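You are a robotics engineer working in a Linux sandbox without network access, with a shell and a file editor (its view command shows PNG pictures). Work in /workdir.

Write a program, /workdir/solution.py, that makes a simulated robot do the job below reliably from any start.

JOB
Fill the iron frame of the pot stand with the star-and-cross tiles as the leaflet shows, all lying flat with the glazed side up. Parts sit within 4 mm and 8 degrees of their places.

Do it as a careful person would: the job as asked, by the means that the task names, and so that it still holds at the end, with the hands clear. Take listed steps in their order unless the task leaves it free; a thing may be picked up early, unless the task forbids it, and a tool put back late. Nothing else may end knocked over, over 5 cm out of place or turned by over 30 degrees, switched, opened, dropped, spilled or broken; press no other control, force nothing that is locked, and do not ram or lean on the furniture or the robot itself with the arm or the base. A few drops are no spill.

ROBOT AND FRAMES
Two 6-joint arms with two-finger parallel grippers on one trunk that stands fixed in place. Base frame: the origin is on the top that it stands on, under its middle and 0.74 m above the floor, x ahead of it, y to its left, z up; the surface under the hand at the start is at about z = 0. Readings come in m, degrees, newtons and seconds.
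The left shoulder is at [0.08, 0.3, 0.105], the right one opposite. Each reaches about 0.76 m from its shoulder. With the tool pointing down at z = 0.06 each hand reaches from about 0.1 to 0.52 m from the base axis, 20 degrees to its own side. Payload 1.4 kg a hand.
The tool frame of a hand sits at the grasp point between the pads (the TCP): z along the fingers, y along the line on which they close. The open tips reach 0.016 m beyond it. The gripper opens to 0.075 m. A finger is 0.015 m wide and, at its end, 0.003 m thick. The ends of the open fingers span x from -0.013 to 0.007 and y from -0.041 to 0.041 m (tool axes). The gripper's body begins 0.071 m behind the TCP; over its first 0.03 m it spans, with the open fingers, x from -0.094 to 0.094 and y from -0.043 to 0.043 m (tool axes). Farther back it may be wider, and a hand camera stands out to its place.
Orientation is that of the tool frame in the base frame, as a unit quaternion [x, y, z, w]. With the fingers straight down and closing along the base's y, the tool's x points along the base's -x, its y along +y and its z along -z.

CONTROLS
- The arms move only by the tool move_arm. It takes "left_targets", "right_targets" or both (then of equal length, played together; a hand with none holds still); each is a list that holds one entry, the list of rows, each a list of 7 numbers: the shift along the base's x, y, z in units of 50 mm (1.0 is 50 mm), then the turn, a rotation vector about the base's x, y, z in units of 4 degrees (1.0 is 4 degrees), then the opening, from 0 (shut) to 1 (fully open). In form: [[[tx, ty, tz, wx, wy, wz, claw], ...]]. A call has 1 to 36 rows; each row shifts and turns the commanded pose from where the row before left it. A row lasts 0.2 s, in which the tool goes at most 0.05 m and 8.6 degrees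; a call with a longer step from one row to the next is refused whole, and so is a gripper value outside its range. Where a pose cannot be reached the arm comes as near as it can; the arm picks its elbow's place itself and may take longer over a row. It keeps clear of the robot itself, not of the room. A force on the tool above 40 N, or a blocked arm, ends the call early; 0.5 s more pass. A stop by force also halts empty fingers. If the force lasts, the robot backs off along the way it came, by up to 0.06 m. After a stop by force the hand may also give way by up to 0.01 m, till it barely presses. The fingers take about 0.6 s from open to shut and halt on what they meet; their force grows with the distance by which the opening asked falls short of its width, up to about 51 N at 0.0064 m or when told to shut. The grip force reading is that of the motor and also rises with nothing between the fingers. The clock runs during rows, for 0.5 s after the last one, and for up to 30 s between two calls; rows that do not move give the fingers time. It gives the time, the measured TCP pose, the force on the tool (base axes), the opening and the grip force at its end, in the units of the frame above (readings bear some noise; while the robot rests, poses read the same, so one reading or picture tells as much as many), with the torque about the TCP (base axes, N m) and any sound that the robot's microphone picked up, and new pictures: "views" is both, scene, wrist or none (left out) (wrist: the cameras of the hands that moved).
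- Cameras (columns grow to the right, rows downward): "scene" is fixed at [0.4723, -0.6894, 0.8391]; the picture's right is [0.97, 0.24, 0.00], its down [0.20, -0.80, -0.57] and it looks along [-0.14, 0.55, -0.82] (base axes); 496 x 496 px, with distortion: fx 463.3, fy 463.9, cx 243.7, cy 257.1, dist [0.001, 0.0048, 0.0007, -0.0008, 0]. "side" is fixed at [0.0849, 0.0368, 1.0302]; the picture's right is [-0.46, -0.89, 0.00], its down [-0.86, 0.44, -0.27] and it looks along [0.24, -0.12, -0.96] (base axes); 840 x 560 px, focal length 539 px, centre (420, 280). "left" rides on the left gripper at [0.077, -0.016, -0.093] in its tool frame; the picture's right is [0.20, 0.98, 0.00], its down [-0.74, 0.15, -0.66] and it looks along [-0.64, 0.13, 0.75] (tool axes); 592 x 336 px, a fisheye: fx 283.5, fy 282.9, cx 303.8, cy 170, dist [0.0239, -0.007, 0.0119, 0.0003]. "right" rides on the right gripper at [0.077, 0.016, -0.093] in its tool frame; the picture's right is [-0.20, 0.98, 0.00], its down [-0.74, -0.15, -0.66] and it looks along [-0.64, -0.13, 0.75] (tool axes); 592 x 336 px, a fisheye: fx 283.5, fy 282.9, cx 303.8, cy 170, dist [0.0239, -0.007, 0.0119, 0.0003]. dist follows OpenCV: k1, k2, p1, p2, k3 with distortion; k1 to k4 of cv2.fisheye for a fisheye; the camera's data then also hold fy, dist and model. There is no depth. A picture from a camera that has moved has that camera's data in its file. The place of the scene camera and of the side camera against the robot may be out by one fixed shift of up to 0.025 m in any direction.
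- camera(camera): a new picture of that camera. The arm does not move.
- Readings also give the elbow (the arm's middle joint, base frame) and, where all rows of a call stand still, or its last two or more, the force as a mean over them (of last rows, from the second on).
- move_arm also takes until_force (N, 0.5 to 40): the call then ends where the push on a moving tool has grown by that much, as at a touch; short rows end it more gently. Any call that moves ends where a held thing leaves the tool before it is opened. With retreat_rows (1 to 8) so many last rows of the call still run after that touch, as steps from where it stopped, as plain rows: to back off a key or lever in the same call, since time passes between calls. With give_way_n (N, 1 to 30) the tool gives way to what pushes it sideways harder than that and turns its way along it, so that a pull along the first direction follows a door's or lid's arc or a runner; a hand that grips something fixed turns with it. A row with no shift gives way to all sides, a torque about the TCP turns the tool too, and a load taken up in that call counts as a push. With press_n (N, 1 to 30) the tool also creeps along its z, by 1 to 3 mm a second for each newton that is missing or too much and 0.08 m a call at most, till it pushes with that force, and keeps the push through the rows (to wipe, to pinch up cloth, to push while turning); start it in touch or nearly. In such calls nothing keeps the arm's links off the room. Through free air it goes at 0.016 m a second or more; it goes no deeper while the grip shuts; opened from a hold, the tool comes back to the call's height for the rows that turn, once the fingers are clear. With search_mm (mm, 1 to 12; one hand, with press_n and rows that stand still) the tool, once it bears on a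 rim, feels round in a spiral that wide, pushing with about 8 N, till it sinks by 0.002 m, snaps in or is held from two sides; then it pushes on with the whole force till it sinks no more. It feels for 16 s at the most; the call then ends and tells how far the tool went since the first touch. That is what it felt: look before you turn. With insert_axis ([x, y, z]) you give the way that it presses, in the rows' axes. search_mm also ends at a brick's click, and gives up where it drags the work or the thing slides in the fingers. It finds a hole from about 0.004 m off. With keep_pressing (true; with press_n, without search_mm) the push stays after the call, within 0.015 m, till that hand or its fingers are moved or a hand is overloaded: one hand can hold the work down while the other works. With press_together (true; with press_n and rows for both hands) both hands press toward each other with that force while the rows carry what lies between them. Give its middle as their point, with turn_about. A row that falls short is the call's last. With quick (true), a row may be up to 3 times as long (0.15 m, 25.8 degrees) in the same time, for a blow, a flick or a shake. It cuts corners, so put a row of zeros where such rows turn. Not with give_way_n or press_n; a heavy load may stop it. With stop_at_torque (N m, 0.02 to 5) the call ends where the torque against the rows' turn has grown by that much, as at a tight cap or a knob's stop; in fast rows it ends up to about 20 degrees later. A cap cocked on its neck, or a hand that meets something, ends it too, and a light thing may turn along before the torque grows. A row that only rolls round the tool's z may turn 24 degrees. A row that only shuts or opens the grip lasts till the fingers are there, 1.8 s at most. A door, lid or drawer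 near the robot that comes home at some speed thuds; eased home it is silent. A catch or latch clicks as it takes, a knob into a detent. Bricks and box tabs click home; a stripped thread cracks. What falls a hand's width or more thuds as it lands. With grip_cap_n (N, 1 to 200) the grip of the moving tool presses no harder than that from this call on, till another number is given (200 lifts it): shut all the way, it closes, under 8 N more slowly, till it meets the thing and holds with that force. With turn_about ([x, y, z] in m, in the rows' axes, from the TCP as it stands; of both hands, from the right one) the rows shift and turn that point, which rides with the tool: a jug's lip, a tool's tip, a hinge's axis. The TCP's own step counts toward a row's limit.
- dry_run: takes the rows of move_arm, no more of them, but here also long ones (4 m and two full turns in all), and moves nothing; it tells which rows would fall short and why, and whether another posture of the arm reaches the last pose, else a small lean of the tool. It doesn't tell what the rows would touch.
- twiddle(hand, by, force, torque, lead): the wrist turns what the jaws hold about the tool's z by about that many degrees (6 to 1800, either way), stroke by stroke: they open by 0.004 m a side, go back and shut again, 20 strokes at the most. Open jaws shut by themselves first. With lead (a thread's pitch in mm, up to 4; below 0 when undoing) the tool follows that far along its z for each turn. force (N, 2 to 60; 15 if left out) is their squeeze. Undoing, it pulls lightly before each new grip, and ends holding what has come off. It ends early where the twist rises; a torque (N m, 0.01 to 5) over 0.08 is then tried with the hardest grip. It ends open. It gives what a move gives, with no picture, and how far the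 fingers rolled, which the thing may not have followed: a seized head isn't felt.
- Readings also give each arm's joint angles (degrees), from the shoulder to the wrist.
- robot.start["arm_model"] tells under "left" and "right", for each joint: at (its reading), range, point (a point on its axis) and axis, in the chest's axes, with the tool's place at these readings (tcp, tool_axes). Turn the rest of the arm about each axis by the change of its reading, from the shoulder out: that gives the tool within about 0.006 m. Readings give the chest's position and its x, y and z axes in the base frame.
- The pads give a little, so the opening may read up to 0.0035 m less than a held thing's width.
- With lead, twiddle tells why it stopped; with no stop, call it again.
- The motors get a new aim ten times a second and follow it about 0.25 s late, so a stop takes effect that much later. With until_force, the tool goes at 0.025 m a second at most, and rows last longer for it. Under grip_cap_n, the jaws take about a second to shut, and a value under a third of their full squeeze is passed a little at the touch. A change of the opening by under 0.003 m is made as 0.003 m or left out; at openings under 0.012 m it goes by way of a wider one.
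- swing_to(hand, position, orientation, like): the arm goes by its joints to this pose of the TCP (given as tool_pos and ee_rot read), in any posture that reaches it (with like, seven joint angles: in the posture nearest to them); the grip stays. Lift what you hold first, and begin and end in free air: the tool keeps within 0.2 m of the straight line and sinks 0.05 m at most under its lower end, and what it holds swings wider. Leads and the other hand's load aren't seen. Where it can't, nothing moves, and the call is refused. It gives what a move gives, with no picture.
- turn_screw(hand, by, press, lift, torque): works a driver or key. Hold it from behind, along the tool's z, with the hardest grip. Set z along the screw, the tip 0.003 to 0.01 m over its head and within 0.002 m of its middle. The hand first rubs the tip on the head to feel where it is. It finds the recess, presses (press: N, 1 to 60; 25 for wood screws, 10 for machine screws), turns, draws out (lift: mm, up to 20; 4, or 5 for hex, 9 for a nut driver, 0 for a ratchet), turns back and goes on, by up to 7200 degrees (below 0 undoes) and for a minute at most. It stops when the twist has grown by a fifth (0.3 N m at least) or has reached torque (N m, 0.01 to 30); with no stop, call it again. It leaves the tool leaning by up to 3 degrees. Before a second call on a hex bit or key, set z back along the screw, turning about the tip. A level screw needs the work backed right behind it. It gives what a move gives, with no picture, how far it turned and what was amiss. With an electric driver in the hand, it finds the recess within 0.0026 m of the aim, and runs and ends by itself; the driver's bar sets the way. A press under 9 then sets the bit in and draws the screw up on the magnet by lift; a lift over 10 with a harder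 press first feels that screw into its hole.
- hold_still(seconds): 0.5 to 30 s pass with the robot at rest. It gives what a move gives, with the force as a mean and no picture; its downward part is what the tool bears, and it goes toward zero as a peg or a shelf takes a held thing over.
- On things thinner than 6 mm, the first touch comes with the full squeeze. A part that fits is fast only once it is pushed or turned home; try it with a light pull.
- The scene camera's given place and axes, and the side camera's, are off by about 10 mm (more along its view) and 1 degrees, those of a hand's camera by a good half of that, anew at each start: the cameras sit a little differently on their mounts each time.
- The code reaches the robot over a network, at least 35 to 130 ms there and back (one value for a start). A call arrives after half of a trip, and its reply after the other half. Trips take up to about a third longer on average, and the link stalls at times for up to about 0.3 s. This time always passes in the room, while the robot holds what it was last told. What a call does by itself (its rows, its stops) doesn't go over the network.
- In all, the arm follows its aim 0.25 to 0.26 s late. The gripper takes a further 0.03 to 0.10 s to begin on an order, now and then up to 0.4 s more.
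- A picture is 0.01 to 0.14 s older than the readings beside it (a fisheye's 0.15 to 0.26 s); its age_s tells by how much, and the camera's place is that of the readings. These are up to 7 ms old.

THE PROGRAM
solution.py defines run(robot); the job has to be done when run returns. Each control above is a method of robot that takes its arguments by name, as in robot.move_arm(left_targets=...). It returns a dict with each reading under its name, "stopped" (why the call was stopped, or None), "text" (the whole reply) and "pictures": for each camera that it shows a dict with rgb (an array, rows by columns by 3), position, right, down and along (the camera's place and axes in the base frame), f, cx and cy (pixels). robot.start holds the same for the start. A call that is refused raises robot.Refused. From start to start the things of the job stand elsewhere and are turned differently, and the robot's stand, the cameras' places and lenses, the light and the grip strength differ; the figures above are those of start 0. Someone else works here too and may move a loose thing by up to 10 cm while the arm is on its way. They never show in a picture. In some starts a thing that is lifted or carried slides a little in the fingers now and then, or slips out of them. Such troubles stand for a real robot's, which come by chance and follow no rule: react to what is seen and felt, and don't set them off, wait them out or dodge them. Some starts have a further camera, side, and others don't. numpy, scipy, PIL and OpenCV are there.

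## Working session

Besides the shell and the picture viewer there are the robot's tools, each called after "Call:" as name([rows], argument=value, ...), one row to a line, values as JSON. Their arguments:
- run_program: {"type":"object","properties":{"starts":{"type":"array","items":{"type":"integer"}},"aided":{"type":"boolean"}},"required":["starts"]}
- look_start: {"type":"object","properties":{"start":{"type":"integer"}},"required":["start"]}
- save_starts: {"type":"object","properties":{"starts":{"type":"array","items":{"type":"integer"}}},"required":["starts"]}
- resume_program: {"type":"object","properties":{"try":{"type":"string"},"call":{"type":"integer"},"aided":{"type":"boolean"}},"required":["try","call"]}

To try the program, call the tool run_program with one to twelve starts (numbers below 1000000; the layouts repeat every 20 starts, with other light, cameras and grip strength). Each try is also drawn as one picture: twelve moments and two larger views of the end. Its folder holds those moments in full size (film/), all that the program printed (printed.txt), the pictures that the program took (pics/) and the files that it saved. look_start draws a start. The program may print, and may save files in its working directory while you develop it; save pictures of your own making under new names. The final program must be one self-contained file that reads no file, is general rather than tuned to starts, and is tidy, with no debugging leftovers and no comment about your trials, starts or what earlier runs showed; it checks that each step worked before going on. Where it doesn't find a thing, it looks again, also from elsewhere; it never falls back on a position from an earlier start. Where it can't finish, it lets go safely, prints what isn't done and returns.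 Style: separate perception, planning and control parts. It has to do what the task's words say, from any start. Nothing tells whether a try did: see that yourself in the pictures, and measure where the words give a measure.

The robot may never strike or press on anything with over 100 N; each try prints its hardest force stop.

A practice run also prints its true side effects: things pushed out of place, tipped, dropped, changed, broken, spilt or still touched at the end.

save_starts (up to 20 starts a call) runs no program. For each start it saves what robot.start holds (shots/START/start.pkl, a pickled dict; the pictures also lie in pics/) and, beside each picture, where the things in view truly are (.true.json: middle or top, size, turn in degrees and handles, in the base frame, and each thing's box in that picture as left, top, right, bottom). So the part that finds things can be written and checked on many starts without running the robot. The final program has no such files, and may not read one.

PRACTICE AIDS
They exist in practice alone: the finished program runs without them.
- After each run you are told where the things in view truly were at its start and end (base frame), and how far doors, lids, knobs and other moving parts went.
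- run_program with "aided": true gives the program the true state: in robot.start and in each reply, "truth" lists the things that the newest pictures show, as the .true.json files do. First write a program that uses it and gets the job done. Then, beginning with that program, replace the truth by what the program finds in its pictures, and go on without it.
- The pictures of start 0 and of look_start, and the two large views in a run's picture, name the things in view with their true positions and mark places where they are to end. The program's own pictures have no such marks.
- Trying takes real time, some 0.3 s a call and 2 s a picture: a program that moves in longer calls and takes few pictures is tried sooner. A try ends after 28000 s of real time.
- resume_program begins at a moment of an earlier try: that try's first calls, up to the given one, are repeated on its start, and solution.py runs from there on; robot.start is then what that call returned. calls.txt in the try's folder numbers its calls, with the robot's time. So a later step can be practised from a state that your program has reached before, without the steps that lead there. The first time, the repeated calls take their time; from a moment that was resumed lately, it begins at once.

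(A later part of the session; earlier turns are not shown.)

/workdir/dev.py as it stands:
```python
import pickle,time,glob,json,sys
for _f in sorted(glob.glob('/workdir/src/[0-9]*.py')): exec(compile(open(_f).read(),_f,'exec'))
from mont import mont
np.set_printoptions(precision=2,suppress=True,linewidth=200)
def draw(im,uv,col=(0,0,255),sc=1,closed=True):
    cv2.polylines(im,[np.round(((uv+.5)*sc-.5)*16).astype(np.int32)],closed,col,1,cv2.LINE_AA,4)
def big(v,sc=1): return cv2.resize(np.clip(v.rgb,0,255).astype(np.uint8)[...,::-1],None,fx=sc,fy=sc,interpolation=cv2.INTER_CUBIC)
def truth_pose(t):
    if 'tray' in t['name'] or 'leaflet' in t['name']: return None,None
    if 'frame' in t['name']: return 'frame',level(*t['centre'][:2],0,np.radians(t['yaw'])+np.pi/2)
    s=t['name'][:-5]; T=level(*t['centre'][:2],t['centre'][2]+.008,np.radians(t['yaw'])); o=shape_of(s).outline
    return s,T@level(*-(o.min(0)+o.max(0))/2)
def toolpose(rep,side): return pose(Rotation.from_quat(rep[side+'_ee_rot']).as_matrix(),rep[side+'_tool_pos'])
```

```bash
cd /workdir && cat src/3_plan.py; cat devwrap.py build.sh
```

```text
# =============================================================================
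# Planning
# =============================================================================

TIP = 16 * MM               # the fingertips lie this far beyond the TCP
BITE = 6.5 * MM             # how far the fingertips reach down a tile's side
SHALLOW_BITE = 4 * MM       # the same, next to the frame's wall
LIFT = 30 * MM              # how high a tile is carried above its resting height
DETOUR = 2.5                # the cost of setting a tile down and gripping it anew
PROBE_DEPTH = 8 * MM        # how far the shut fingers reach down a tile's side to push it
PROBE = np.array([(x, y, z) for z, xs, half in ((16.5, (-6.5, 0, 6.7), 2.6), (8.5, (-13.4, -3, 7.1), 3.9))
                  for x in xs for y in (-half, half)]) * MM
BODY = np.array([[x, y, -0.071] for x in (-0.094, 0.094) for y in (-0.043, 0.043)])


class Chain:
    """Closed-form kinematics of an arm: a turntable, three parallel joints, yaw and roll."""

    def __init__(self, model, chest):
        used = [i for i, (low, high) in enumerate(model['range']) if high > low]
        points, axes = np.array(model['point'])[used] + chest, np.array(model['axis'])[used]
        R = Rotation.from_matrix(np.array(model['tool_axes']).T).as_matrix()
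        tcp = np.array(model['tcp']) + chest
        wrist = points[5] + axes[5] * ((points[4] - points[5]) @ axes[5])
        self.base = np.r_[points[0, :2], points[1, 2]]
        self.shoulder = norm(points[1] - self.base)
        self.links = norm([points[2] - points[1], points[3] - points[2], wrist - points[3]], axis=1)
        self.offset = R.T @ (tcp - wrist)
        q = self.joints(pose(R, tcp))
        across = turn(2, q[0])[:, 1]
        own = [(0, 0, 1), across, across, across, (turn(2, q[0]) @ turn(1, q[1:4].sum()))[:, 0], R[:, 2]]
        sense = np.sign((own * axes).sum(1))[:, None]
        travel = np.radians(model['range'])[used] - np.radians(model['at'])[used, None]
        self.low, self.high = np.sort(q[:, None] + sense * travel).T
        self.low[2] = max(self.low[2], 12 * DEG)

    def tool(self, q):
        pitch = np.cumsum(q[1:4])
        r, z = self.shoulder + np.sin(pitch) @ self.links, np.cos(pitch) @ self.links
        R = turn(2, q[0]) @ turn(1, pitch[2]) @ turn(0, q[4]) @ turn(2, q[5])
        return pose(R, self.base + (r * np.cos(q[0]), r * np.sin(q[0]), z) + R @ self.offset)

    def joints(self, T):
        """Joint angles for a tool pose or an array of them; out of reach, the elbow is straight."""
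        R = T[..., :3, :3]
        x, y, z = np.moveaxis(T[..., :3, 3] - R @ self.offset - self.base, -1, 0)
        heading = np.arctan2(y, x)
        M = turn(2, -heading) @ R
        pitch = np.arctan2(M[..., 0, 2], M[..., 2, 2]) % (2 * np.pi)
        yaw, roll = -np.arcsin(np.clip(M[..., 1, 2], -1, 1)), np.arctan2(M[..., 1, 0], M[..., 1, 1])
        upper, fore, wrist = self.links
        r, z = np.hypot(x, y) - self.shoulder - wrist * np.sin(pitch), z - wrist * np.cos(pitch)
        elbow = np.arccos(np.clip((r * r + z * z - upper ** 2 - fore ** 2) / (2 * upper * fore), -1, 1))
        lift = np.arctan2(r, z) - np.arctan2(fore * np.sin(elbow), upper + fore * np.cos(elbow))
        return np.stack([heading, lift, elbow, pitch - lift - elbow, yaw, roll], -1)

    def margin(self, q):
        return np.minimum(q - self.low, self.high - q).min(-1)

    def path(self, start, end, step, turn_step):
        """Joint angles on an even way between two sets, with the TCP's height changing linearly."""
        A, B = self.tool(start), self.tool(end)
        length = max(norm(B[:3, 3] - A[:3, 3]), 0.45 * abs(end[0] - start[0]))
        count = int(np.ceil(max(length / step, np.abs(end - start).max() / turn_step, 1)))
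        way = []
        for share in np.arange(1, count + 1) / count:
            T = self.tool(start + share * (end - start))
            T[2, 3] = A[2, 3] + share * (B[2, 3] - A[2, 3])
            way.append(self.joints(T))
        return np.array(way)


class Grip:
    """A way to hold a tile: the tool's pose in the tile's frame, and the width held."""

    def __init__(self, x, y, quarters, lean, bite, width, cost):
        self.tool = downward(x, y, -bite, quarters * np.pi / 2, lean) @ level(z=-TIP)
        self.crosswise = quarters % 2 == 1
        self.outward = np.array([0, np.sign(y), 0] if self.crosswise else [np.sign(x), 0, 0])
        self.bite, self.width = bite, width
        self.cost = cost + 2 * abs(lean) + 500 * (BITE - bite)

    def squared(self, load):
        """A tile's pose in the tool frame, with its held sides lying flat on the fingers."""
        return twist(untwist(load @ self.tool) * (1, 0, 1, 0, 1, 0)) @ inv(self.tool)

    def holds(self, load):
        """Whether a tile at this pose in the tool frame can be between the fingers."""
        return np.all(np.abs(untwist(load @ self.tool)) < spread(18, 2.5, 15, 12, 60, 8))

    def sweep(self, gap):
        """Points round both fingertips in the tool frame, as they open by a gap on either side."""
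        ys = [side * (self.width / 2 + (gap + 4 * MM) * share) for side in (1, -1) for share in (0, 0.5, 1)]
        return at_height(grid(np.array([-10, -4, 2, 7]) * MM, ys).reshape(-1, 2), TIP)

    def fingertips(self, gap, standoff):
        """The same in the tile's frame, as they come down beside it."""
        tips = apply(self.tool, self.sweep(gap))
        return np.r_[tips, tips + standoff * self.outward]


def grips_of(name):
    """Grips across a tile's parallel sides, clear of its inner corners.

    With the tile's bulk on the camera's side of the fingers it stays in sight.
    """
    root, rim = PITCH / 2 * (1 - 0.5 ** 0.5) - JOINT, PITCH / 2 * 0.5 ** 0.5 - JOINT
    narrow, off = root - JOINT, (root + JOINT) / 2
    grips = []
    for bite, lean in itertools.product((BITE, SHALLOW_BITE), np.radians([0, 8, 16, 24, -8, -16])):
        near = root + 9.2 * MM + bite * np.tan(max(lean, 0))
        far = root + 8.8 * MM + bite * np.tan(41 * DEG - lean)
        options = {
            'corner': [(near, off, 0, narrow, 0), (off, near, 1, narrow, 0),
                       (far, off, 2, narrow, 1.6), (off, far, 3, narrow, 1.6)],
            'edge': [(0, near, 1, 2 * root, 0), (near, off, 0, narrow, 0.3),
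                     (-near, off, 2, narrow, 0.3), (0, far, 3, 2 * root, 1)],
            'cross': [(near, 0, 0, 2 * root, 0)],
            'star': [(near + 0.3 * MM, 0, 0, 2 * rim, 0)],
        }[name]
        grips += [Grip(x, y, quarters, lean, bite, width, cost) for x, y, quarters, width, cost in options]
    return grips


GRIPS = {name: grips_of(name) for name in SYMMETRY}


def equivalents(shape):
    count = SYMMETRY[shape.name]
    return np.array([level(yaw=2 * np.pi * k / count) for k in range(count)])


def tool_costs(hand, scene, tools, work_x):
    """The cost of working at each tool pose, at a point that lies work_x ahead of the robot."""
    joints = np.array([hand.chain.joints(hand.read_pose(raised(tools, height))) for height in (0, LIFT + 5 * MM)])
    margin = hand.chain.margin(joints).min(0)
    # Near a joint's limit there is no room to correct, and a nearly straight arm is unsteady.
    strain = 6 * np.maximum(0, 14 * DEG - margin) + 12 * np.maximum(0, 40 * DEG - joints[..., 2].min(0))
    body = tools[..., :3, :3] @ BODY.T + tools[..., :3, 3:]
    free = (margin > 3.5 * DEG) & (body[..., 2, :].min(-1) > 35 * MM)
    # The leaflet stands right behind the work and leans away from it.
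    foot = np.maximum(scene.far_side + 10 * MM, work_x + 45 * MM)
    overhang = (body[..., 0, :] - 0.6 * body[..., 2, :]).max(-1) - foot
    return np.where(free, strain + 100 * np.maximum(0, overhang + 10 * MM), np.inf)


def reach_costs(hand, scene, shape, poses, holds=None):
    """The cost of holding a tile at each pose, indexed by pose, equivalent turn and hold."""
    if holds is None:
        holds = np.array([grip.tool for grip in GRIPS[shape.name]])
    tools = poses[:, None, None] @ equivalents(shape)[:, None] @ holds
    return tool_costs(hand, scene, tools, poses[:, None, None, 0, 3])


def clearance(scene, tile, points):
    """How far points stay from the other tiles, the frame's walls and the table."""
    room = [points[:, 2].min()]
    for other in scene.tiles:
        local = apply(inv(scene.pose_of(other)), points)
        if other is not tile and norm(local[0]) < 0.12:
            room.append(np.maximum(-depth_in(other.shape.outline, local[:, :2]), local[:, 2]).min())
    out = np.abs(apply(inv(scene.frame), points)[:, :2]).max(1)
    room.append(np.max([out - FRAME_OUTER, FRAME_INNER - out, points[:, 2] - FRAME_RIM], 0).min())
    return min(room)


def finger_room(scene, tile, T, grip, gap=3 * MM, standoff=0.0):
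    return clearance(scene, tile, apply(T, grip.fingertips(gap, standoff)))


def approach(scene, tile, T, grip):
    """The widest gap beside the tile, and stand-off from its inner corner, that the fingers have room for."""
    for gap, standoff in np.array([(8, 4), (5, 4), (3, 3), (5, 1.5)]) * MM:
        if finger_room(scene, tile, T, grip, gap, standoff) > 0.8 * MM:
            return gap, standoff
    return 3 * MM, MM


def pick_costs(hand, scene, tile):
    """The cost of picking a tile up, indexed by equivalent turn and grip."""
    grips, T = GRIPS[tile.shape.name], scene.pose_of(tile)
    costs = reach_costs(hand, scene, tile.shape, T[None])[0] + [grip.cost for grip in grips]
    for k, g in np.argwhere(np.isfinite(costs)):
        turned = T @ equivalents(tile.shape)[k]
        room = finger_room(scene, tile, turned, grips[g])
        costs[k, g] += 600 * max(0, 3 * MM - room) + 3000 * max(0, -room)
        costs[k, g] += 1.5 * sum(np.all(np.abs(difference(turned @ grips[g].tool, failed)) < spread(*[12] * 6))
                                 for failed in scene.failed_grasps)
    return costs


class Move:
    """One hand takes a tile with a grip, either to a place in the frame or to a resting spot."""

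    def __init__(self, cost, hand, tile, grip, pick_turn, place, spot=None):
        self.cost, self.hand, self.tile, self.grip = cost, hand, tile, grip
        self.pick_turn, self.place, self.spot = pick_turn, place, spot
        self.attempts = 0


def direct_moves(hand, scene, tile, places):
    """The best way to carry a tile straight to each place; its cost is infinite if there is none."""
    pick = pick_costs(hand, scene, tile)
    totals = pick.min(0) + reach_costs(hand, scene, tile.shape, scene.frame @ np.array(places)).min(1)
    return [Move(total[g], hand, tile, GRIPS[tile.shape.name][g], equivalents(tile.shape)[pick[:, g].argmin()], place)
            for place, total, g in zip(places, totals, totals.argmin(1))]


def best_assignment(hands, scene, sort):
    """Pairs tiles with places so that few need setting down on the way; returns the first move."""
    tiles, places = scene.loose(sort), scene.open_places(sort)
    moves = [[min(options, key=lambda move: move.cost)
              for options in zip(*(direct_moves(hand, scene, tile, places) for hand in hands))] for tile in tiles]

    def cost(move):
        return min(move.cost, 1.5 * DETOUR) - 4 * DETOUR * scene.over_frame(move.tile)

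    count = min(len(tiles), len(places))
    pairings = [[moves[t][p] for t, p in zip(chosen, order)]
                for chosen in itertools.combinations(range(len(tiles)), count)
                for order in itertools.permutations(range(len(places)), count)]
    return min(min(pairings, key=lambda pairing: sum(map(cost, pairing))), key=cost)


def relay_move(hand, hands, scene, tile, place, spots, spare_room):
    """The best way to set a tile down at one of the spots, so that it can be laid from there."""
    shape, grips = tile.shape, GRIPS[tile.shape.name]
    yaws = np.arange(0, 360 / SYMMETRY[shape.name], 15) * DEG
    poses = np.array([level(x, y, LAID_TOP, yaw) @ level(*-shape.middle) for x, y in spots for yaw in yaws])
    if hand.held:
        pick = np.where([[grip is hand.grip for grip in grips]], 0.0, np.inf)
    else:
        pick = pick_costs(hand, scene, tile)
    first = pick.min(0) + reach_costs(hand, scene, shape, poses).min(1)
    second = np.min([(reach_costs(other, scene, shape, poses).min(1) + [grip.cost for grip in grips]
                      + reach_costs(other, scene, shape, (scene.frame @ place)[None])[0].min(0)).min(1)
                     for other in hands], 0)
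    # Where no spot allows that, one nearer the frame still helps.
    second = np.minimum(second, 3 * DETOUR + 10 * norm(poses[:, :2, 3] - scene.frame[:2, 3], axis=1))
    tight = 50 * np.repeat(np.maximum(0, 15 * MM - spare_room), len(yaws))
    total = DETOUR + first + (1.5 * second + tight)[:, None]
    s, g = np.unravel_index(total.argmin(), total.shape)
    return Move(total[s, g], hand, tile, grips[g], equivalents(shape)[pick[:, g].argmin()], place, poses[s])


def easiest_turn(hand, scene, T):
    """Of the turns that map the held tile onto itself, the one easiest to reach at pose T, and its cost."""
    costs = reach_costs(hand, scene, hand.held.shape, T[None], inv(hand.load)[None])[0, :, 0]
    return equivalents(hand.held.shape)[costs.argmin()], costs.min()


def lookouts(hands, scene, shape, T):
    """Hands and tool poses from which to look closely at a tile in the frame, each from another side."""
    T, grips = scene.frame @ levelled(T, LAID_TOP), GRIPS[shape.name]
    costs = np.array([reach_costs(hand, scene, shape, T[None])[0] + [g.cost for g in grips] + 0.7 * h
                      for h, hand in enumerate(hands)])
    tools, chosen = raised(T, LIFT) @ equivalents(shape)[:, None] @ [grip.tool for grip in grips], []
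    for h, k, g in sorted(np.argwhere(np.isfinite(costs)), key=lambda index: costs[tuple(index)]):
        if all(norm(difference(tools[k, g], tool)[3:]) > 40 * DEG for _, tool in chosen):
            chosen.append((hands[h], tools[k, g]))
    return chosen


def home_direction(shape, place):
    """The way in the frame along which a tile is pushed home: outward, making room for the next."""
    return np.zeros(3) if shape.name == 'cross' else np.r_[np.sign(place[:2, 3].round(4)), 0]


def entry_pose(scene, shape, place):
    """The pose near a place at which a tile drops in with the most room, and that room."""
    wish = place[:3, 3] - (3.5 * MM if shape.name in ('corner', 'edge') else 0) * home_direction(shape, place)
    cell = 0.25 * MM
    steps = np.arange(-220, 221) * cell
    taken = (np.abs(grid(steps, steps) + wish[:2]).max(-1) > FRAME_INNER).astype(np.uint8)
    for tile in scene.laid():
        corners = (apply(tile.T, at_height(tile.shape.outline))[:, :2] - wish[:2] - steps[0]) / cell
        cv2.fillPoly(taken, [np.round(corners * 16).astype(np.int32)], 1, shift=4)
    room = (cv2.distanceTransform(1 - taken, cv2.DIST_L2, cv2.DIST_MASK_PRECISE)
            - cv2.distanceTransform(taken, cv2.DIST_L2, cv2.DIST_MASK_PRECISE)) * cell
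    shifts = grid(*[np.arange(-12, 13) * cell] * 2).reshape(-1, 2)
    options = []
    for yaw in np.arange(-2, 2.1, 0.5) * DEG:
        border = shape.border[:, :2] @ turn(2, yaw_of(place) + yaw)[:2, :2].T
        gaps = np.minimum(sample(room, (border + shifts[:, None] - steps[0]) / cell), 4 * MM)
        soft_least = -0.3 * MM * np.log(np.exp(-gaps / (0.3 * MM)).mean(1))
        score = soft_least - 0.15 * norm(shifts, axis=1) - 6 * MM * abs(yaw)
        k = score.argmax()
        options.append((score[k], gaps[k].min(), yaw, k))
    _, least, yaw, k = max(options)
    return level(*(wish[:2] + shifts[k]), LAID_TOP, yaw_of(place) + yaw), least


def release_height(hand, scene, T):
    """The least height over pose T at which the fingers can open clear of the walls and the laid tiles."""
    tips = apply(scene.frame @ T @ inv(hand.load), hand.grip.sweep(5 * MM))
    heights = (height for height in np.arange(0, 14, 0.5) * MM
               if clearance(scene, None, tips + (0, 0, height)) > 1.2 * MM)
    return next(heights, 14 * MM)


def pushing_points(shape):
    """Corners at which a tile can be pushed, each with the way inward: a star's points, else the notches."""
    before, after = (np.roll(shape.outline, k, 0) - shape.outline for k in (1, -1))
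    pointed = after[:, 0] * before[:, 1] > after[:, 1] * before[:, 0]
    halving = before / norm(before, axis=1)[:, None] + after / norm(after, axis=1)[:, None]
    inward = halving / (norm(halving, axis=1) * np.where(pointed, 1, -1))[:, None]
    chosen = pointed == (shape.name == 'star')
    return zip(shape.outline[chosen], inward[chosen])


def touching(shape, corner, inward, footprint):
    """Where a footprint comes to rest that is slid onto a star's point, or into another tile's notch."""
    cell, origin = 0.2 * MM, np.array([-30, -10]) * MM
    axes = np.array([inward, inward[::-1] * (-1, 1)])
    blocked = np.zeros((101, 200), np.uint8)
    for a, b in zip(shape.outline, np.roll(shape.outline, -1, 0)):
        swept = ((np.r_[a - footprint, b - footprint] - corner) @ axes.T - origin) / cell
        cv2.fillConvexPoly(blocked, cv2.convexHull(swept.round().astype(np.int32)), 1)
    stops = blocked.argmax(1)
    row = 50 if shape.name == 'star' else stops.argmax()
    return corner + (origin + cell * np.array([stops[row], row])) @ axes


class Shove:
    """The shut fingers push a laid tile to a goal; their poses are given in the tile's frame."""

    def __init__(self, hand, tile, goal, start, touch):
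        self.hand, self.tile, self.goal, self.start, self.touch = hand, tile, goal, start, touch


def best_shove(hands, scene, tile, away_from=None):
    """A way to push a tile home against the walls, and along them away from a place; or None."""
    shape, home = tile.shape, home_direction(tile.shape, tile.place)
    shift = (2.5 + 0.5 * min(tile.corrections, 3)) * MM * home
    # A tile that is pressed against a wall would jam instead of sliding along it.
    outward = (tile.T[:3, 3] - tile.place[:3, 3]) * home
    if shape.name == 'star' and outward.min() < -MM:
        shift = np.where(outward > 0.6 * MM, (outward + 0.3 * MM) * home, shift)
    if shape.name == 'edge' and away_from is not None:
        shift -= MM * np.sign(away_from[:3, 3]) * (1 - np.abs(home)) * (1, 1, 0)
    goal = level(*(tile.place[:3, 3] + shift), yaw_of(tile.T) - misplacement(shape, tile.T, tile.place)[1])
    T, options = scene.frame @ levelled(tile.T, LAID_TOP), []
    swings = np.radians([-90, 90] if shape.name == 'star' else [0, -45, 45, -68, 68, -90, 90])
    for (corner, inward), (h, hand) in itertools.product(pushing_points(shape), enumerate(hands)):
        gain = (apply(inv(tile.T) @ goal, at_height(corner))[:2] - corner) @ inward
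        point = apply(T, at_height(corner - 5 * MM * inward, -PROBE_DEPTH))
        heading = np.arctan2(*(point - hand.chain.base)[1::-1])
        for swing, lean in itertools.product(swings, np.radians([0, 8, 16, 24])):
            yaw = yaw_of(T) + np.arctan2(*-inward[::-1]) + swing
            R = turn(2, heading) @ turn(1, -lean) @ downward(0, 0, 0, yaw - heading)[:3, :3]
            cost = tool_costs(hand, scene, pose(R, point) @ level(z=-TIP), point[0])
            if gain > MM and np.isfinite(cost):
                cost += 0.7 * h + 2 * lean + 0.4 * swing ** 2 - 800 * gain
                options.append((cost, hand, corner, inward, pose(T[:3, :3].T @ R) @ level(z=-TIP)))
    for _, hand, corner, inward, tool in sorted(options, key=lambda option: option[0]):
        touch = level(*touching(shape, corner, inward, apply(tool, PROBE)[:, :2]), -PROBE_DEPTH) @ tool
        start = level(*-4.5 * MM * inward) @ touch
        if min(clearance(scene, tile, apply(at, PROBE)) for at in (T @ start, T @ touch)) > 2 * MM:
            return Shove(hand, tile, goal, start, touch)
    return None




# ---- development logging ----
import pickle, time, traceback, sys
_run = run
MOST_SETBACKS = 12
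class _Robot:
    def __init__(s, r): s.r = r; s.start = r.start; s.Refused = r.Refused; s.log = []; s.t = 0; s.npic = 0
    def swing_to(s, **kw): return s.move_arm('swing_to', **kw)
    def move_arm(s, name='move_arm', **kw):
        if len(s.log) > 1300: raise RuntimeError('too many calls')
        rep = getattr(s.r, name)(**kw); s.t = rep['time']; _STATE['truth'] = rep.get('truth') or _STATE.get('truth')
        keep = dict(rep); keep['pictures'] = {k: dict(p, rgb=cv2.imencode('.png', p['rgb'])[1]) for k, p in rep.get('pictures', {}).items()}
        s.log.append((kw, keep)); return rep
_STATE = {'events': []}
def _note(*a):
    r = _STATE['robot']; _STATE['events'].append((len(r.log), r.t) + a)
def _wrap(cls, name, after=None):
    f = getattr(cls, name)
    def g(self, *a, **k):
        if after is None:
            _note('call', name, ' '.join(str(getattr(x, 'side', '')) + (' %s %s lean%.0f cost%.1f' % (x.hand.side, x.tile.sort, np.degrees(np.arccos(-x.grip.tool[2, 2])), x.cost) if isinstance(x, Move) else ' %s %s %s' % (x.hand.side, x.tile.sort, np.sign(x.tile.place[:2, 3].round(3))) if isinstance(x, Shove) else getattr(x, 'sort', '') if isinstance(x, Tile) else '') for x in a))
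        out = f(self, *a, **k)
        if after: after(self, out, *a)
        return out
    setattr(cls, name, g)
def _obs(sc, seen, hand, *a):
    _note('obs', dict(side=hand.side, tool=hand.tool, mount=hand.mount, error=hand.error.copy(), frame=sc.frame, load=hand.load if hand.held else None,
        held=hand.held.sort if hand.held else None, lag=hand.lag.copy(), room=_STATE.get('room'), caller=sys._getframe(2).f_code.co_name,
        tiles=[(t.sort, sc.pose_of(t), t.place, t.flat, t in seen) for t in sc.tiles],
        seen=[(t if t == 'frame' else t.sort, s.T, s.quality, s.seen, t is hand.held) for t, s in seen.items()]))
def _settle(h, ok, T, tol, *a): _note('settle', ok, h.miss(T)[0])
for _n in ('survey', 'search', 'pick', 'lay', 'set_down', 'let_go', 'plan_relay', 'park', 'tamp', 'withdraw', 'inspect', 'correct', 'regroup', 'shove', 'look_over'):
    if hasattr(Job, _n): _wrap(Job, _n)
_wrap(Scene, 'observe', _obs); _wrap(Scene, 'discover', _obs); _wrap(Hand, 'settle', _settle)
_entry = entry_pose
def entry_pose(*a):
    out = _entry(*a); _STATE['room'] = out[1]; return out
_print = print
def print(*a, **k):
    _print(len(_STATE['robot'].log), *a, **k); _note('call', 'PRINT', *a)
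def run(robot):
    r = _STATE['robot'] = _Robot(robot)
    try: _run(r)
    except Exception: traceback.print_exc(file=sys.stdout)
    finally:
        pickle.dump((robot.start, r.log, _STATE['events']), open('log.pkl', 'wb')); print('calls', len(r.log), 'time', r.t)
#!/bin/bash
cd /workdir; cat src/[0-9]*.py > solution.py; [ "$1" = final ] || cat devwrap.py >> solution.py; python -c "import ast;ast.parse(open('solution.py').read())"; wc -l solution.py
```

```bash
cd /workdir && cat src/0_head.py src/1_see.py
```

```text
"""Lays the star-and-cross tiles into the iron frame of the pot stand.

All lengths are in metres and all angles in radians; a pose is a 4 x 4 matrix.
A tile's pose lies on its glazed face, at the centre of its pattern. The frame's
pose lies on the table under its middle, x along the side that leads away from
the robot.
"""
import itertools
from contextlib import suppress

import cv2
import numpy as np
from numpy.linalg import inv, norm
from scipy.spatial.transform import Rotation

MM = 0.001
DEG = np.pi / 180


# =============================================================================
# Geometry
# =============================================================================

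def pose(rotation=np.eye(3), position=(0, 0, 0)):
    T = np.eye(4)
    T[:3, :3] = rotation
    T[:3, 3] = position
    return T


def turn(axis, angle):
    """Rotation matrix (or an array of them) about coordinate axis 0, 1 or 2."""
    angle = np.asarray(angle, float)
    j, k = (axis + 1) % 3, (axis + 2) % 3
    R = np.zeros(angle.shape + (3, 3))
    R[..., axis, axis] = 1
    R[..., j, j] = R[..., k, k] = np.cos(angle)
    R[..., k, j] = np.sin(angle)
    R[..., j, k] = -np.sin(angle)
    return R


def level(x=0.0, y=0.0, z=0.0, yaw=0.0):
    return pose(turn(2, yaw), (x, y, z))


def downward(x, y, z, yaw=0.0, lean=0.0):
    """A tool pose with the fingers down, leaning forward about their closing line."""
    return pose(turn(2, yaw) @ turn(1, np.pi - lean), (x, y, z))


def raised(T, height):
    return level(z=height) @ T


def yaw_of(T):
    return np.arctan2(T[1, 0] - T[0, 1], T[0, 0] + T[1, 1])


def tilt_of(T):
    return np.arccos(np.clip(T[2, 2], -1, 1))


def levelled(T, z):
    return level(T[0, 3], T[1, 3], z, yaw_of(T))


def wrap(angle, period=2 * np.pi):
    return (angle + period / 2) % period - period / 2


def twist(v):
    return pose(Rotation.from_rotvec(v[3:]).as_matrix(), v[:3])


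def untwist(T):
    return np.r_[T[:3, 3], Rotation.from_matrix(T[:3, :3]).as_rotvec()]


def difference(A, B):
    """Shift and rotation vector, in base axes, that take pose A to pose B."""
    spin = Rotation.from_matrix(B[:3, :3] @ A[:3, :3].T).as_rotvec()
    return np.r_[B[:3, 3] - A[:3, 3], spin]


def moved(T, d):
    """The inverse of difference()."""
    return pose(Rotation.from_rotvec(d[3:]).as_matrix() @ T[:3, :3], T[:3, 3] + d[:3])


def apply(T, points):
    return points @ T[:3, :3].T + T[:3, 3]


def at_height(xy, z=0.0):
    return np.concatenate([xy, np.full(xy.shape[:-1] + (1,), z)], -1)


def grid(xs, ys):
    return np.stack(np.meshgrid(xs, ys), -1)


def spread(x, y, z, roll, pitch, yaw):
    """Standard deviations of a pose, given in millimetres and degrees."""
    return np.array([x * MM, y * MM, z * MM, roll * DEG, pitch * DEG, yaw * DEG])


def jacobian(f, n, step=1e-5):
    """Value and forward-difference Jacobian of f at the zero vector of length n."""
    value = f(np.zeros(n))
    return value, np.stack([(f(e * step) - value) / step for e in np.eye(n)], -1)


def depth_in(polygon, points):
    """Distance of points from a polygon's border: positive inside, negative outside."""
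    nearest = np.full(points.shape[:-1], np.inf)
    inside = np.zeros(points.shape[:-1], bool)
    for a, b in zip(polygon, np.roll(polygon, -1, 0)):
        e = b - a
        dx, dy = points[..., 0] - a[0], points[..., 1] - a[1]
        t = np.clip((dx * e[0] + dy * e[1]) / (e @ e), 0, 1)
        nearest = np.minimum(nearest, np.hypot(dx - t * e[0], dy - t * e[1]))
        inside ^= ((dy >= 0) != (dy >= e[1])) & ((dx * e[1] - dy * e[0]) * e[1] < 0)
    return np.where(inside, nearest, -nearest)


def along_border(polygon, per_side):
    ends = zip(polygon, np.roll(polygon, -1, 0))
    return np.concatenate([np.linspace(a, b, per_side, endpoint=False) for a, b in ends])


# =============================================================================
# The kit and the leaflet
# =============================================================================

PITCH = 72 * MM             # period of the star-and-cross pattern
JOINT = 0.6 * MM            # each tile is this much smaller all round than its cell
BEVEL = 0.25 * MM           # and its glazed face smaller again by this
THICKNESS = 16 * MM
TRAY_FLOOR = 6 * MM
FRAME_OUTER, FRAME_INNER = 84.1 * MM, 72.5 * MM
FRAME_RIM, FRAME_FLOOR = 18 * MM, 7 * MM
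OUTER_FOOT, INNER_FOOT = 2.2 * MM, 7.4 * MM     # the heights at which the wall's lower edges show
LAID_TOP = FRAME_FLOOR + THICKNESS

# Shape, then the colours of the ground, the petals and the petals' eyes.
TEAL = ((45, 125, 130), (12, 58, 72), (150, 195, 200))
SORTS = {
    'yellow corner': ('corner', ((200, 155, 60), (115, 62, 28), (230, 220, 195))),
    'teal edge': ('edge', TEAL),
    'blue star': ('star', ((25, 28, 95), (225, 225, 222), (185, 150, 70))),
    'cream star': ('star', ((225, 220, 212), (110, 45, 30), (25, 25, 100))),
    'teal cross': ('cross', TEAL),
}
SYMMETRY = {'corner': 1, 'edge': 1, 'star': 8, 'cross': 4}


def places(x, y, yaw, quarters):
    return [level(yaw=k * np.pi / 2) @ level(x, y, LAID_TOP, yaw) for k in quarters]


# The leaflet's steps in their order, each with its places in the frame.
LEAFLET = {
    'yellow corner': places(-PITCH, -PITCH, 0, range(4)),
    'teal edge': places(0, -PITCH, 0, range(4)),
    'blue star': places(PITCH / 2, -PITCH / 2, 0, (0, 2)),
    'cream star': places(PITCH / 2, PITCH / 2, 0, (0, 2)),
    'teal cross': places(0, 0, 0, (0,)),
}


def outline_of(shape):
    """An edge tile is the +y half of a cross, a corner tile its +x +y quarter."""
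    tip = PITCH / 2
    a = tip / np.sqrt(2)
    b = tip - a
    quarter = np.array([[tip, 0], [a, b], [a, a] if shape == 'star' else [b, b], [b, a]])
    whole = np.concatenate([quarter @ turn(2, k * np.pi / 2)[:2, :2].T for k in range(4)])
    cell = {'edge': whole[:9], 'corner': np.r_[whole[:5], [[0, 0]]]}.get(shape, whole)
    side = np.roll(cell, -1, 0) - cell
    after = side[:, ::-1] * (-1, 1) / norm(side, axis=1)[:, None]
    before = np.roll(after, 1, 0)
    return cell + JOINT * (after + before) / (1 + (after * before).sum(1))[:, None]


def painting_of(shape, points):
    """How deep points lie within the petals and within the petals' eyes."""
    radius = norm(points, axis=-1) / MM
    bearing = np.arctan2(points[..., 1], points[..., 0])
    sector = np.pi / (4 if shape == 'star' else 2)

    def petals(start, end, half_width, phase=0.0):
        angle = wrap(bearing + phase, sector)
        share = (radius * np.cos(angle) - start) / (end - start)
        depth = half_width * np.sin(np.pi * share) - np.abs(radius * np.sin(angle))
        return np.where((share > 0) & (share < 1), depth, -1)

    if shape == 'star':
        outer = np.maximum(petals(7.05, 31.7, 4.5), petals(17.1, 23.1, 1.2, sector / 2))
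        inner = petals(12.1, 26.1, 2)
    else:
        outer, inner = petals(7, 32, 6), petals(12.5, 26.5, 2)
    return np.maximum(5.6 - radius, outer) * MM, np.maximum(2.9 - radius, inner) * MM


# =============================================================================
# Perception: single pictures
# =============================================================================

TEXEL = 0.5 * MM
BACKDROP = (125, 140, 148)

# The hand cameras' nominal mounts, in the tool frame.
MOUNTS = {
    'right': twist(np.r_[0.077, 0.016, -0.093, np.radians([-29.55, -36.25, 96.82])]),
    'left': twist(np.r_[0.077, -0.016, -0.093, np.radians([-34.36, -27.98, 74.72])]),
}
# The two fingers' silhouettes as a hand camera sees them: the finger's side,
# and its corners in mm (tool x, distance from the gripping face, tool z).
FINGER_BORDERS = (
    (1, ((-52.74, 1.78, -45), (-9.11, -0.16, 13.82), (5.8, 0.03, 16.31), (6.7, 2.58, 16.42),
         (8.4, 6.71, -13.24), (8.44, 19.32, -43.7)), (24, 4, 2, 12, 24)),
    (-1, ((5.34, 24.47, -56), (6.83, 22.62, -47.56), (6.96, 7.15, -11.06), (6.7, 2.58, 16.42),
          (5.8, 0.03, 16.31), (-6.27, -0.25, 15.14), (-58.33, 2.54, -45)), (8, 24, 12, 2, 6, 24)),
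)
# Sections through a finger in mm: tool z, least x, greatest x, thickness.
FINGER_SECTIONS = ((16.5, -6.5, 6.7, 2.6), (-12, -31, 8, 7), (-52, -62, 9, 27), (-70, -62, 12, 28))
PALM_ROW = 285              # the gripper's body fills the picture below this row


def blur(image, sigma):
    return cv2.GaussianBlur(image, (0, 0), sigma) if sigma > 0.05 else image


def sample(image, pixels):
    return cv2.remap(image, np.ascontiguousarray(pixels, np.float32), None, cv2.INTER_LINEAR)


class View:
    """A hand camera's fisheye picture, the camera's pose and a mask of what is not hidden."""

    def __init__(self, picture, camera):
        self.rgb = picture['rgb'].astype(np.float32)
        self.grey = self.rgb.mean(2)
        self.warmth = self.rgb[..., 0] - self.rgb[..., 2]
        self.focal = np.array([picture['f'], picture.get('fy', picture['f'])])
        self.centre = np.array([picture['cx'], picture['cy']])
        self.lens = np.r_[np.asarray(picture['dist'], float)[::-1], 1]
        self.camera = camera
        self.clear = np.zeros(self.grey.shape, np.float32)
        self.clear[3:PALM_ROW, 3:-3] = 1

    def pixels(self, T, points):
        """Where the points of a thing at pose T show in the picture."""
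        P = apply(inv(self.camera) @ T, points)
        radius = np.hypot(P[..., 0], P[..., 1]) + 1e-12
        angle = np.minimum(np.arctan2(radius, P[..., 2]), 1.5)
        scale = angle * np.polyval(self.lens, angle * angle) / radius
        return P[..., :2] * scale[..., None] * self.focal + self.centre

    def shows(self, T, points):
        return sample(self.clear, self.pixels(T, points).reshape(1, -1, 2)).reshape(points.shape[:-1]) > 0.99

    def hide(self, T, convex_parts, margin=3):
        cover = np.zeros(self.clear.shape, np.uint8)
        for part in convex_parts:
            corners = self.pixels(T, part).round().astype(np.int32)
            cv2.fillConvexPoly(cover, cv2.convexHull(corners), 1)
        self.clear[cv2.dilate(cover, np.ones((2 * margin + 1,) * 2, np.uint8)) > 0] = 0

    def hide_fingers(self, tool, opening):
        parts = []
        for side in (1, -1):
            rings = [np.array([[x * MM, side * (y * MM + opening / 2), z * MM]
                               for x in (back, front) for y in (0, thick)])
                     for z, back, front, thick in FINGER_SECTIONS]
            parts += [np.r_[a, b] for a, b in zip(rings, rings[1:])]
        self.hide(tool, parts)


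def edge_normals(view, T, points, ahead):
    """Pixels of points on an edge, and the edge's normals there (to the left of `ahead`)."""
    at = view.pixels(T, points)
    tangent = view.pixels(T, ahead) - at
    return at, tangent[:, ::-1] * (1, -1) / (norm(tangent, axis=1)[:, None] + 1e-12)


def fit_edges(view, T, start, sigma, points, hits, normals, scale):
    """Moves pose T so that the points show on the edges found. Also gives information and misses."""
    prior = np.diag(sigma ** -2.0)
    for sweep in range(1, 6):
        miss, J = jacobian(lambda d: ((view.pixels(T @ twist(d), points) - hits) * normals).sum(1), 6)
        width = max(0.3, scale / sweep)
        weighted = J.T / (1 + (miss / width) ** 2) ** 2 / (2 * width) ** 2
        pull = weighted @ miss + prior @ untwist(inv(start) @ T)
        T = T @ twist(-np.linalg.solve(weighted @ J + prior, pull))
    return T, weighted @ J, miss


def fit_dark_border(view, image, T, sigma, points, ahead, reaches, darkest_first=False):
    """Fits the pose of a black thing to the edges between it and its brighter ground.

    Returns the pose, its information, and which points match an edge, miss one, and are in sight.
    """
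    start = T
    for reach in reaches:
        at, normals = edge_normals(view, T, points, ahead)
        steps = np.arange(-reach - 2, reach + 2.01, 0.5)
        line = at[:, None] + steps[:, None] * normals[:, None]
        along = normals[:, None, ::-1] * (-1, 1)
        profile = sum(sample(image, line + k * along) for k in (-1, 0, 1)) / 3
        profile = cv2.GaussianBlur(profile, (7, 1), 1.0)
        rise = profile[:, 2:] - profile[:, :-2]
        row = np.arange(len(at))
        peak = (rise / (profile[:, :-2] + 25) if darkest_first else rise)[:, 3:-3].argmax(1) + 3
        for _ in range(3):
            climb = np.stack([rise[row, peak + k] for k in (-1, 0, 1)]).argmax(0) - 1
            peak = np.clip(peak + climb, 2, rise.shape[1] - 3)
        a, b, c = (rise[row, peak + k] for k in (-1, 0, 1))
        offset = steps[peak + 1] + np.clip((c - a) / np.maximum(2 * (2 * b - a - c), 1e-6), -1, 1) / 2
        hits = at + offset[:, None] * normals
        in_sight = sample(view.clear, hits[None])[0] > 0.99
        good = in_sight & (b > 6)
        if darkest_first:
            good &= profile[row, np.maximum(peak - 4, 0)] < 75
        if good.sum() < 15:
            return start, np.zeros((6, 6)), np.zeros_like(good), good, in_sight
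        T, information, miss = fit_edges(view, T, start, sigma, points[good], hits[good], normals[good], reach / 2)
    matched = good.copy()
    matched[good] = np.abs(miss) < 0.8
    return T, information, matched, good & ~matched, in_sight


def fit_mount(picture, side, opening):
    """The camera's true pose in the tool frame, from the open fingers' silhouettes."""
    hand = 1 if side == 'right' else -1
    points, ahead = [], []
    for finger, corners, counts in FINGER_BORDERS:
        corners = (np.array(corners) * MM + (0, opening / 2, 0)) * (1, finger * hand, 1)
        for a, b, count in zip(corners, corners[1:], counts):
            share = (0.08 + 0.84 * (np.arange(count) + 0.5) / count)[:, None]
            points.append(a + share * (b - a))
            ahead.append(points[-1] + 0.01 * hand * (b - a))
    points, ahead, view = np.concatenate(points), np.concatenate(ahead), View(picture, np.eye(4))
    fits = [fit_dark_border(view, view.grey, inv(level(*guess) @ MOUNTS[side]),
                            spread(6, 6, 6, 0.6, 0.6, 0.6), points, ahead, (24, 16, 10, 6, 4, 2, 2), darkest_first=True)
            for guess in np.r_[np.zeros((1, 3)), np.eye(3), -np.eye(3)] * 8 * MM]
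    T, _, matched, _, _ = max(fits, key=lambda fit: fit[2].sum())
    return inv(T), matched.mean()


class Shape:
    """A tile's face as shares of ground, petal, eye and surroundings on a fine grid."""

    def __init__(self, name):
        self.name = name
        self.outline = outline_of(name)
        low = np.floor(self.outline.min(0) / TEXEL) - 8
        high = np.ceil(self.outline.max(0) / TEXEL) + 8
        axes = [np.arange(a, b + 1) * TEXEL for a, b in zip(low, high)]
        fine = grid(*[(axis[:, None] + (np.arange(4) - 1.5) * TEXEL / 4).ravel() for axis in axes])
        tile, petal, eye = (np.clip(depth / (TEXEL / 4) + 0.5, 0, 1)
                            for depth in (depth_in(self.outline, fine) - BEVEL, *painting_of(name, fine)))
        layers = np.stack([tile * (1 - petal), tile * (petal - eye), tile * eye, 1 - tile], -1)
        self.layers = cv2.resize(layers.astype(np.float32), (len(axes[0]), len(axes[1])),
                                 interpolation=cv2.INTER_AREA)
        self.points = at_height(grid(*axes))
        self.depth = depth_in(self.outline, self.points[..., :2])
        self.inward = np.stack(np.gradient(self.depth, TEXEL)[::-1], -1)
        self.face = self.points[::4, ::4][self.depth[::4, ::4] > 0]
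        self.border = at_height(along_border(self.outline, 3))
        self.middle = self.face.mean(0)
        self.radius = norm(self.outline - self.middle[:2], axis=1).max()
        hub = np.full(2, JOINT * 2)
        wedges = [np.array([hub, a, b]) for a, b in zip(self.outline, np.roll(self.outline, -1, 0))]
        self.solid = [np.r_[at_height(w), at_height(w, -THICKNESS)] for w in wedges]


SHAPES = {name: Shape(name) for name in SYMMETRY}


def shape_of(sort):
    return SHAPES[SORTS[sort][0]]


class Sighting:
    """A thing's pose as fitted to one picture, and how well the picture fixes it."""

    def __init__(self, T, information, quality, seen, colours=None):
        self.T, self.information = T, information
        self.quality, self.seen, self.colours = quality, seen, colours


def fit_tile(view, shape, start, sigma, levels=(1.8 * MM, 0.9 * MM, 0)):
    """Aligns a tile's painted face with the picture, from coarse to fine.

    The colours are estimated along with the pose, so light and glare do not matter.
    """
    T, prior = start, np.diag(sigma ** -2.0)
    ring = ((shape.depth < -0.6 * MM) & (shape.depth > -2.5 * MM)).astype(np.float32)[..., None]
    ring_weight = blur(ring, 3)[..., None] + 1e-6
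    # The glaze runs down the tile's sides, which blurs the borders that face the camera.
    eye = (inv(T) @ view.camera)[:3, 3]
    facing = (shape.inward * (shape.points - eye)[..., :2]).sum(-1) > 0.3 * eye[2]
    telling = shape.depth > np.where(facing, 0.3 * MM, -0.6 * MM)
    ridge = np.diag(np.tile([1e-3, 0.3, 0.3, 1, 1, 1], 3))
    for smoothing in np.array(levels) / TEXEL:
        corner = view.pixels(T, shape.middle + np.r_[np.zeros((1, 3)), np.eye(3)[:2] * TEXEL])
        stretch = corner[1:] - corner[0]
        haze = 0.64 * inv(stretch @ stretch.T + 1e-3 * np.eye(2)) + (smoothing ** 2 + 0.02) * np.eye(2)
        width = np.sqrt(haze.trace() / 2)
        taps = np.arange(-min(int(4 * width) + 1, 20), min(int(4 * width) + 1, 20) + 1)
        offsets = grid(taps, taps)
        kernel = np.exp(-0.5 * ((offsets @ inv(haze)) * offsets).sum(-1))
        layers = cv2.filter2D(shape.layers, -1, kernel / kernel.sum(), borderType=cv2.BORDER_REPLICATE)
        slope_y, slope_x = np.gradient(layers, TEXEL, axis=(0, 1))
        stride = max(1, int(width + 0.5))
        wanted = np.zeros(shape.depth.shape, bool)
        wanted[::stride, ::stride] = (telling if smoothing == 0 else shape.depth > -0.6 * MM)[::stride, ::stride]
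        for _ in range(5):
            pixels = view.pixels(T, shape.points)
            raw = sample(view.rgb, pixels)
            used = wanted & (blur(sample(view.clear, pixels), smoothing) > 0.9)
            if used.sum() < 0.1 * wanted.sum() + 20:
                return None
            shown = blur(raw, smoothing)[used]
            around = (blur(raw * ring, 3) / ring_weight)[used]
            points, share = shape.points[used], layers[used]
            d = (points - shape.middle)[:, :2] / (30 * MM)
            smooth = np.c_[np.ones(len(d)), d, d ** 2, d.prod(1)]
            design = (share[:, :3, None] * smooth[:, None]).reshape(len(d), -1)
            target = shown - share[:, 3:] * around
            weight = trust = 1 / (1 + 6 * share[:, 3])
            for _ in range(2):
                solver = inv((design.T * weight) @ design + ridge) @ (design.T * weight)
                paint = solver @ target
                miss = target - design @ paint
                error = (miss ** 2).mean(1)
                noise = np.median(error) + 1
                weight = trust / (1 + error / (6 * noise))
            paint = paint.reshape(3, 6, 3)
            colours = np.concatenate([np.einsum('nb,lbc->nlc', smooth, paint), around[:, None]], 1)
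            gx, gy = (np.einsum('nl,nlc->nc', slope[used], colours) for slope in (slope_x, slope_y))
            ray = points - (inv(T) @ view.camera)[:3, 3]
            gradient = np.stack([gx, gy, -(gx * ray[:, :1] + gy * ray[:, 1:2]) / ray[:, 2:]], -1)
            J = -np.concatenate([gradient, np.cross(points[:, None], gradient)], -1).reshape(len(d), -1)
            J = (J - design @ (solver @ J)).reshape(-1, 6)
            weighted = J.T * np.repeat(weight, 3) / (36 * noise * (width / stride) ** 2)
            pull = weighted @ miss.ravel() - prior @ untwist(inv(start) @ T)
            step = np.linalg.solve(weighted @ J + prior, pull)
            T = T @ twist(step)
            if np.all(np.abs(step) < spread(0.05, 0.05, 0.05, 0.1, 0.1, 0.1)):
                break
    plain = shown - smooth @ np.linalg.lstsq(smooth, shown, rcond=None)[0]
    quality = 1 - (error @ trust) / ((plain ** 2).mean(1) @ trust + 1e-6)
    mean_colours = np.einsum('nl,nlc->lc', share, colours) / (share.sum(0)[:, None] + 1e-6)
    return Sighting(T, weighted @ J, quality, used.sum() / wanted.sum(), mean_colours)


def features(image):
    """Edge directions regardless of contrast, and hues, each as a vector of at most unit length."""
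    gx, gy = (cv2.Sobel(image, cv2.CV_32F, k, 1 - k) / 8 for k in (1, 0))
    xx, yy, xy = (gx * gx).mean(-1), (gy * gy).mean(-1), (gx * gy).mean(-1)
    edges = np.stack([xx - yy, 2 * xy], -1) / (xx + yy + 25)[..., None]
    red, green, blue = np.moveaxis(image, -1, 0)
    hue = np.stack([red - green, (red + green) / 2 - blue], -1) / (image.mean(-1) + 30)[..., None]
    return edges, hue / np.sqrt((hue ** 2).sum(-1) + 0.16)[..., None]


class Plan:
    """A picture redrawn as seen from straight above a plane, for finding tiles in it."""

    def __init__(self, view, plane, half_size, cell):
        self.plane, self.cell = plane, cell
        self.axis = np.arange(-round(half_size / cell), round(half_size / cell) + 1) * cell
        pixels = view.pixels(plane, at_height(grid(self.axis, self.axis)))
        self.clear = sample(view.clear, pixels)
        self.fields = [f * self.clear[..., None] for f in features(blur(sample(view.rgb, pixels), 0.7))]

    def scores(self, sort, yaw, least_seen):
        """How well the edges and the hues agree, with the tile's middle at each cell."""
        shape = shape_of(sort)
        reach = int((shape.radius + 3 * MM) / self.cell)
        steps = np.arange(-reach, reach + 1) * self.cell
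        at = (grid(steps, steps) @ turn(2, yaw)[:2, :2] + (shape.middle - shape.points[0, 0])[:2]) / TEXEL
        tile = sample(blur(shape.layers[..., :3], 0.8 * self.cell / TEXEL), at)
        cover = tile.sum(-1, keepdims=True)
        image = tile @ np.float32(SORTS[sort][1]) + (1 - cover) * np.float32(BACKDROP)
        edges, hue = features(image)
        result = []
        for field, template in zip(self.fields, (edges, hue * cover)):
            energy = (template ** 2).sum(-1)
            match = sum(cv2.filter2D(field[..., k], -1, template[..., k], borderType=cv2.BORDER_CONSTANT)
                        for k in range(2))
            seen = cv2.filter2D(self.clear, -1, energy, borderType=cv2.BORDER_CONSTANT)
            result.append(match / np.maximum(seen, least_seen * energy.sum()))
        return result

    def peaks(self, sort, yaws, count, least_seen=0.7, radius=np.inf, hue_weight=0.3):
        """The best few (score, pose) for a sort of tile."""
        maps = []
        for yaw in yaws:
            edges, hue = self.scores(sort, yaw, least_seen)
            maps.append(edges + hue_weight * np.minimum(hue, 1))
        cells = grid(self.axis, self.axis)
        best = np.where(norm(cells, axis=-1) < radius, np.max(maps, 0), -1)
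        found = []
        for _ in range(count):
            index = np.unravel_index(best.argmax(), best.shape)
            yaw = yaws[np.argmax([m[index] for m in maps])]
            T = self.plane @ level(*cells[index], 0, yaw) @ level(*-shape_of(sort).middle)
            found.append((best[index], T))
            best[norm(cells - cells[index], axis=-1) < 15 * MM] = -1
        return found
```

```bash
cd /workdir && cat t17.py t27.py; python t17.py 011_start13 right 402 408; python ev.py 011_start13 398 412 1
```

```text
from ev import *
st,log,ev=load('runs/'+sys.argv[1]); side=sys.argv[2]; a,b=int(sys.argv[3]),int(sys.argv[4])
ch=Chain(st['arm_model'][side],np.array(st['chest position'])); cmd=toolpose(st,side)
print(np.degrees(ch.low),np.degrees(ch.high))
for i,(kw,r) in enumerate(log):
    if side+'_targets' in kw:
        for row in kw[side+'_targets'][0]: cmd=moved(cmd,np.r_[np.array(row[:3])*.05,np.array(row[3:6])*4*DEG])
    elif kw.get('hand')==side: cmd=toolpose(log[i-1][1],side)
    if a<=i+1<=b:
        R=toolpose(r,side); print(i+1,'cmd',np.degrees(ch.joints(cmd)).round(1),'q',np.degrees(ch.joints(R)).round(1),'z %.1f'%(R[2,3]*1e3),'F',r[side+'_ft_force'],'P' if r['pictures'] else '', r['stopped'] or '')
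from ev import *
# held tile in the frame's coordinates at each call between a and b
st,log,ev=load('runs/'+sys.argv[1]); a,b=int(sys.argv[2]),int(sys.argv[3])
class R: start=st
for i in range(a,b+1):
    o=[e for e in ev if e[2]=='obs' and e[0]<=i][-1][3]; h=Hand(R,o['side']); h.error=o['error']; kw,r=log[i-1]; h.take(r)
    if o['load'] is None: continue
    T=inv(o['frame'])@h.tool@o['load']; sh=shape_of(o['held']); pl=min(LEAFLET[o['held']],key=lambda p:norm(p[:3,3]-T[:3,3])); m=misplacement(sh,T,pl)
    print(i,(m[0]*1e3).round(1),'yaw %.1f tilt %.1f'%(m[1]*57.3,tilt_of(T)*57.3),'w %.1f'%(h.opening*1e3),'F',r[o['side']+'_ft_force'],'elbow %.0f'%(h.q[2]*57.3))
[-148.01  -88.01   12.    -74.23  -88.   -118.  ] [172.99 117.99 161.24 101.77  88.   118.  ]
402 cmd [ 28.1  48.8  38.4  86.1 -17.9 112.1] q [ 28.5  49.7  40.   85.  -18.  112.5] z 60.1 F [0.1, 0.1, -1.4]  
403 cmd [ 28.1  48.8  38.4  86.1 -17.9 112.1] q [ 28.4  49.7  40.   85.1 -18.  112.5] z 60.2 F [1.7, 1.8, -1.1] P 
404 cmd [ 34.8  23.2  79.1  75.8  15.4 -98.5] q [ 38.2  22.3  78.9  80.   -1.2 -95.7] z 59.4 F [-8.8, 11.6, 7.8]  
405 cmd [ 38.2  22.3  78.9  80.   -1.2 -95.7] q [ 37.9  22.3  79.   79.    1.3 -96.6] z 60.7 F [-1.0, -0.8, -0.8]  
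406 cmd [ 38.2  22.3  78.9  80.   -1.2 -95.7] q [ 38.   22.2  79.2  79.2  -0.6 -96.2] z 58.8 F [1.0, 0.0, -1.1]  
407 cmd [ 34.1  25.9  77.2  75.8  15.4 -98.5] q [ 34.5  25.   78.3  76.7  13.4 -98.1] z 60.5 F [-4.5, -3.9, -2.1]  
408 cmd [ 34.1  25.9  77.2  75.8  15.4 -98.5] q [ 34.5  25.1  78.1  76.9  13.7 -98.1] z 61.1 F [-4.9, -3.3, -1.6] P 
399    settle False [ 0.1 -0.4  0.7 -1.5 -0.2 -0.6]
400   arrive r [464.1  23.7  30.3] err [-1.7 -2.3 -1.3] bst0.97/1.0 tcr0.97/0.4 
403   pick r [466.1  22.4  57.8] err [-2.4 -2.2 -1.3] yco0.94/0.9 frame1.00/0.2 tcr0.98/0.4 bst*0.97/1.0 load [20.   0.2 15.1] w49.0
403 635s == lay 
405 644s == PRINT Setback: the arm did not get where it was sent.
405 644s == regroup 
406 645s == lay 
408   see_frame r [ 422.2 -150.1   65. ] err [ 3.9 -1.8 -1.1] ted0.93/0.5 yco0.95/1.0 frame0.94/0.6 bst*0.96/1.0 load [19.9  0.2 15.1] w49.0
411    settle True [-0.1  0.3  0.3  0.5 -0.3 -0.1]
412   see_frame r [ 428.2 -164.5   49.7] err [ 4.  -1.8 -1. ] ted0.95/0.7 yco0.97/0.9 frame1.00/0.5 bst*0.96/1.0 load [20.   0.2 15. ] w49.0
```

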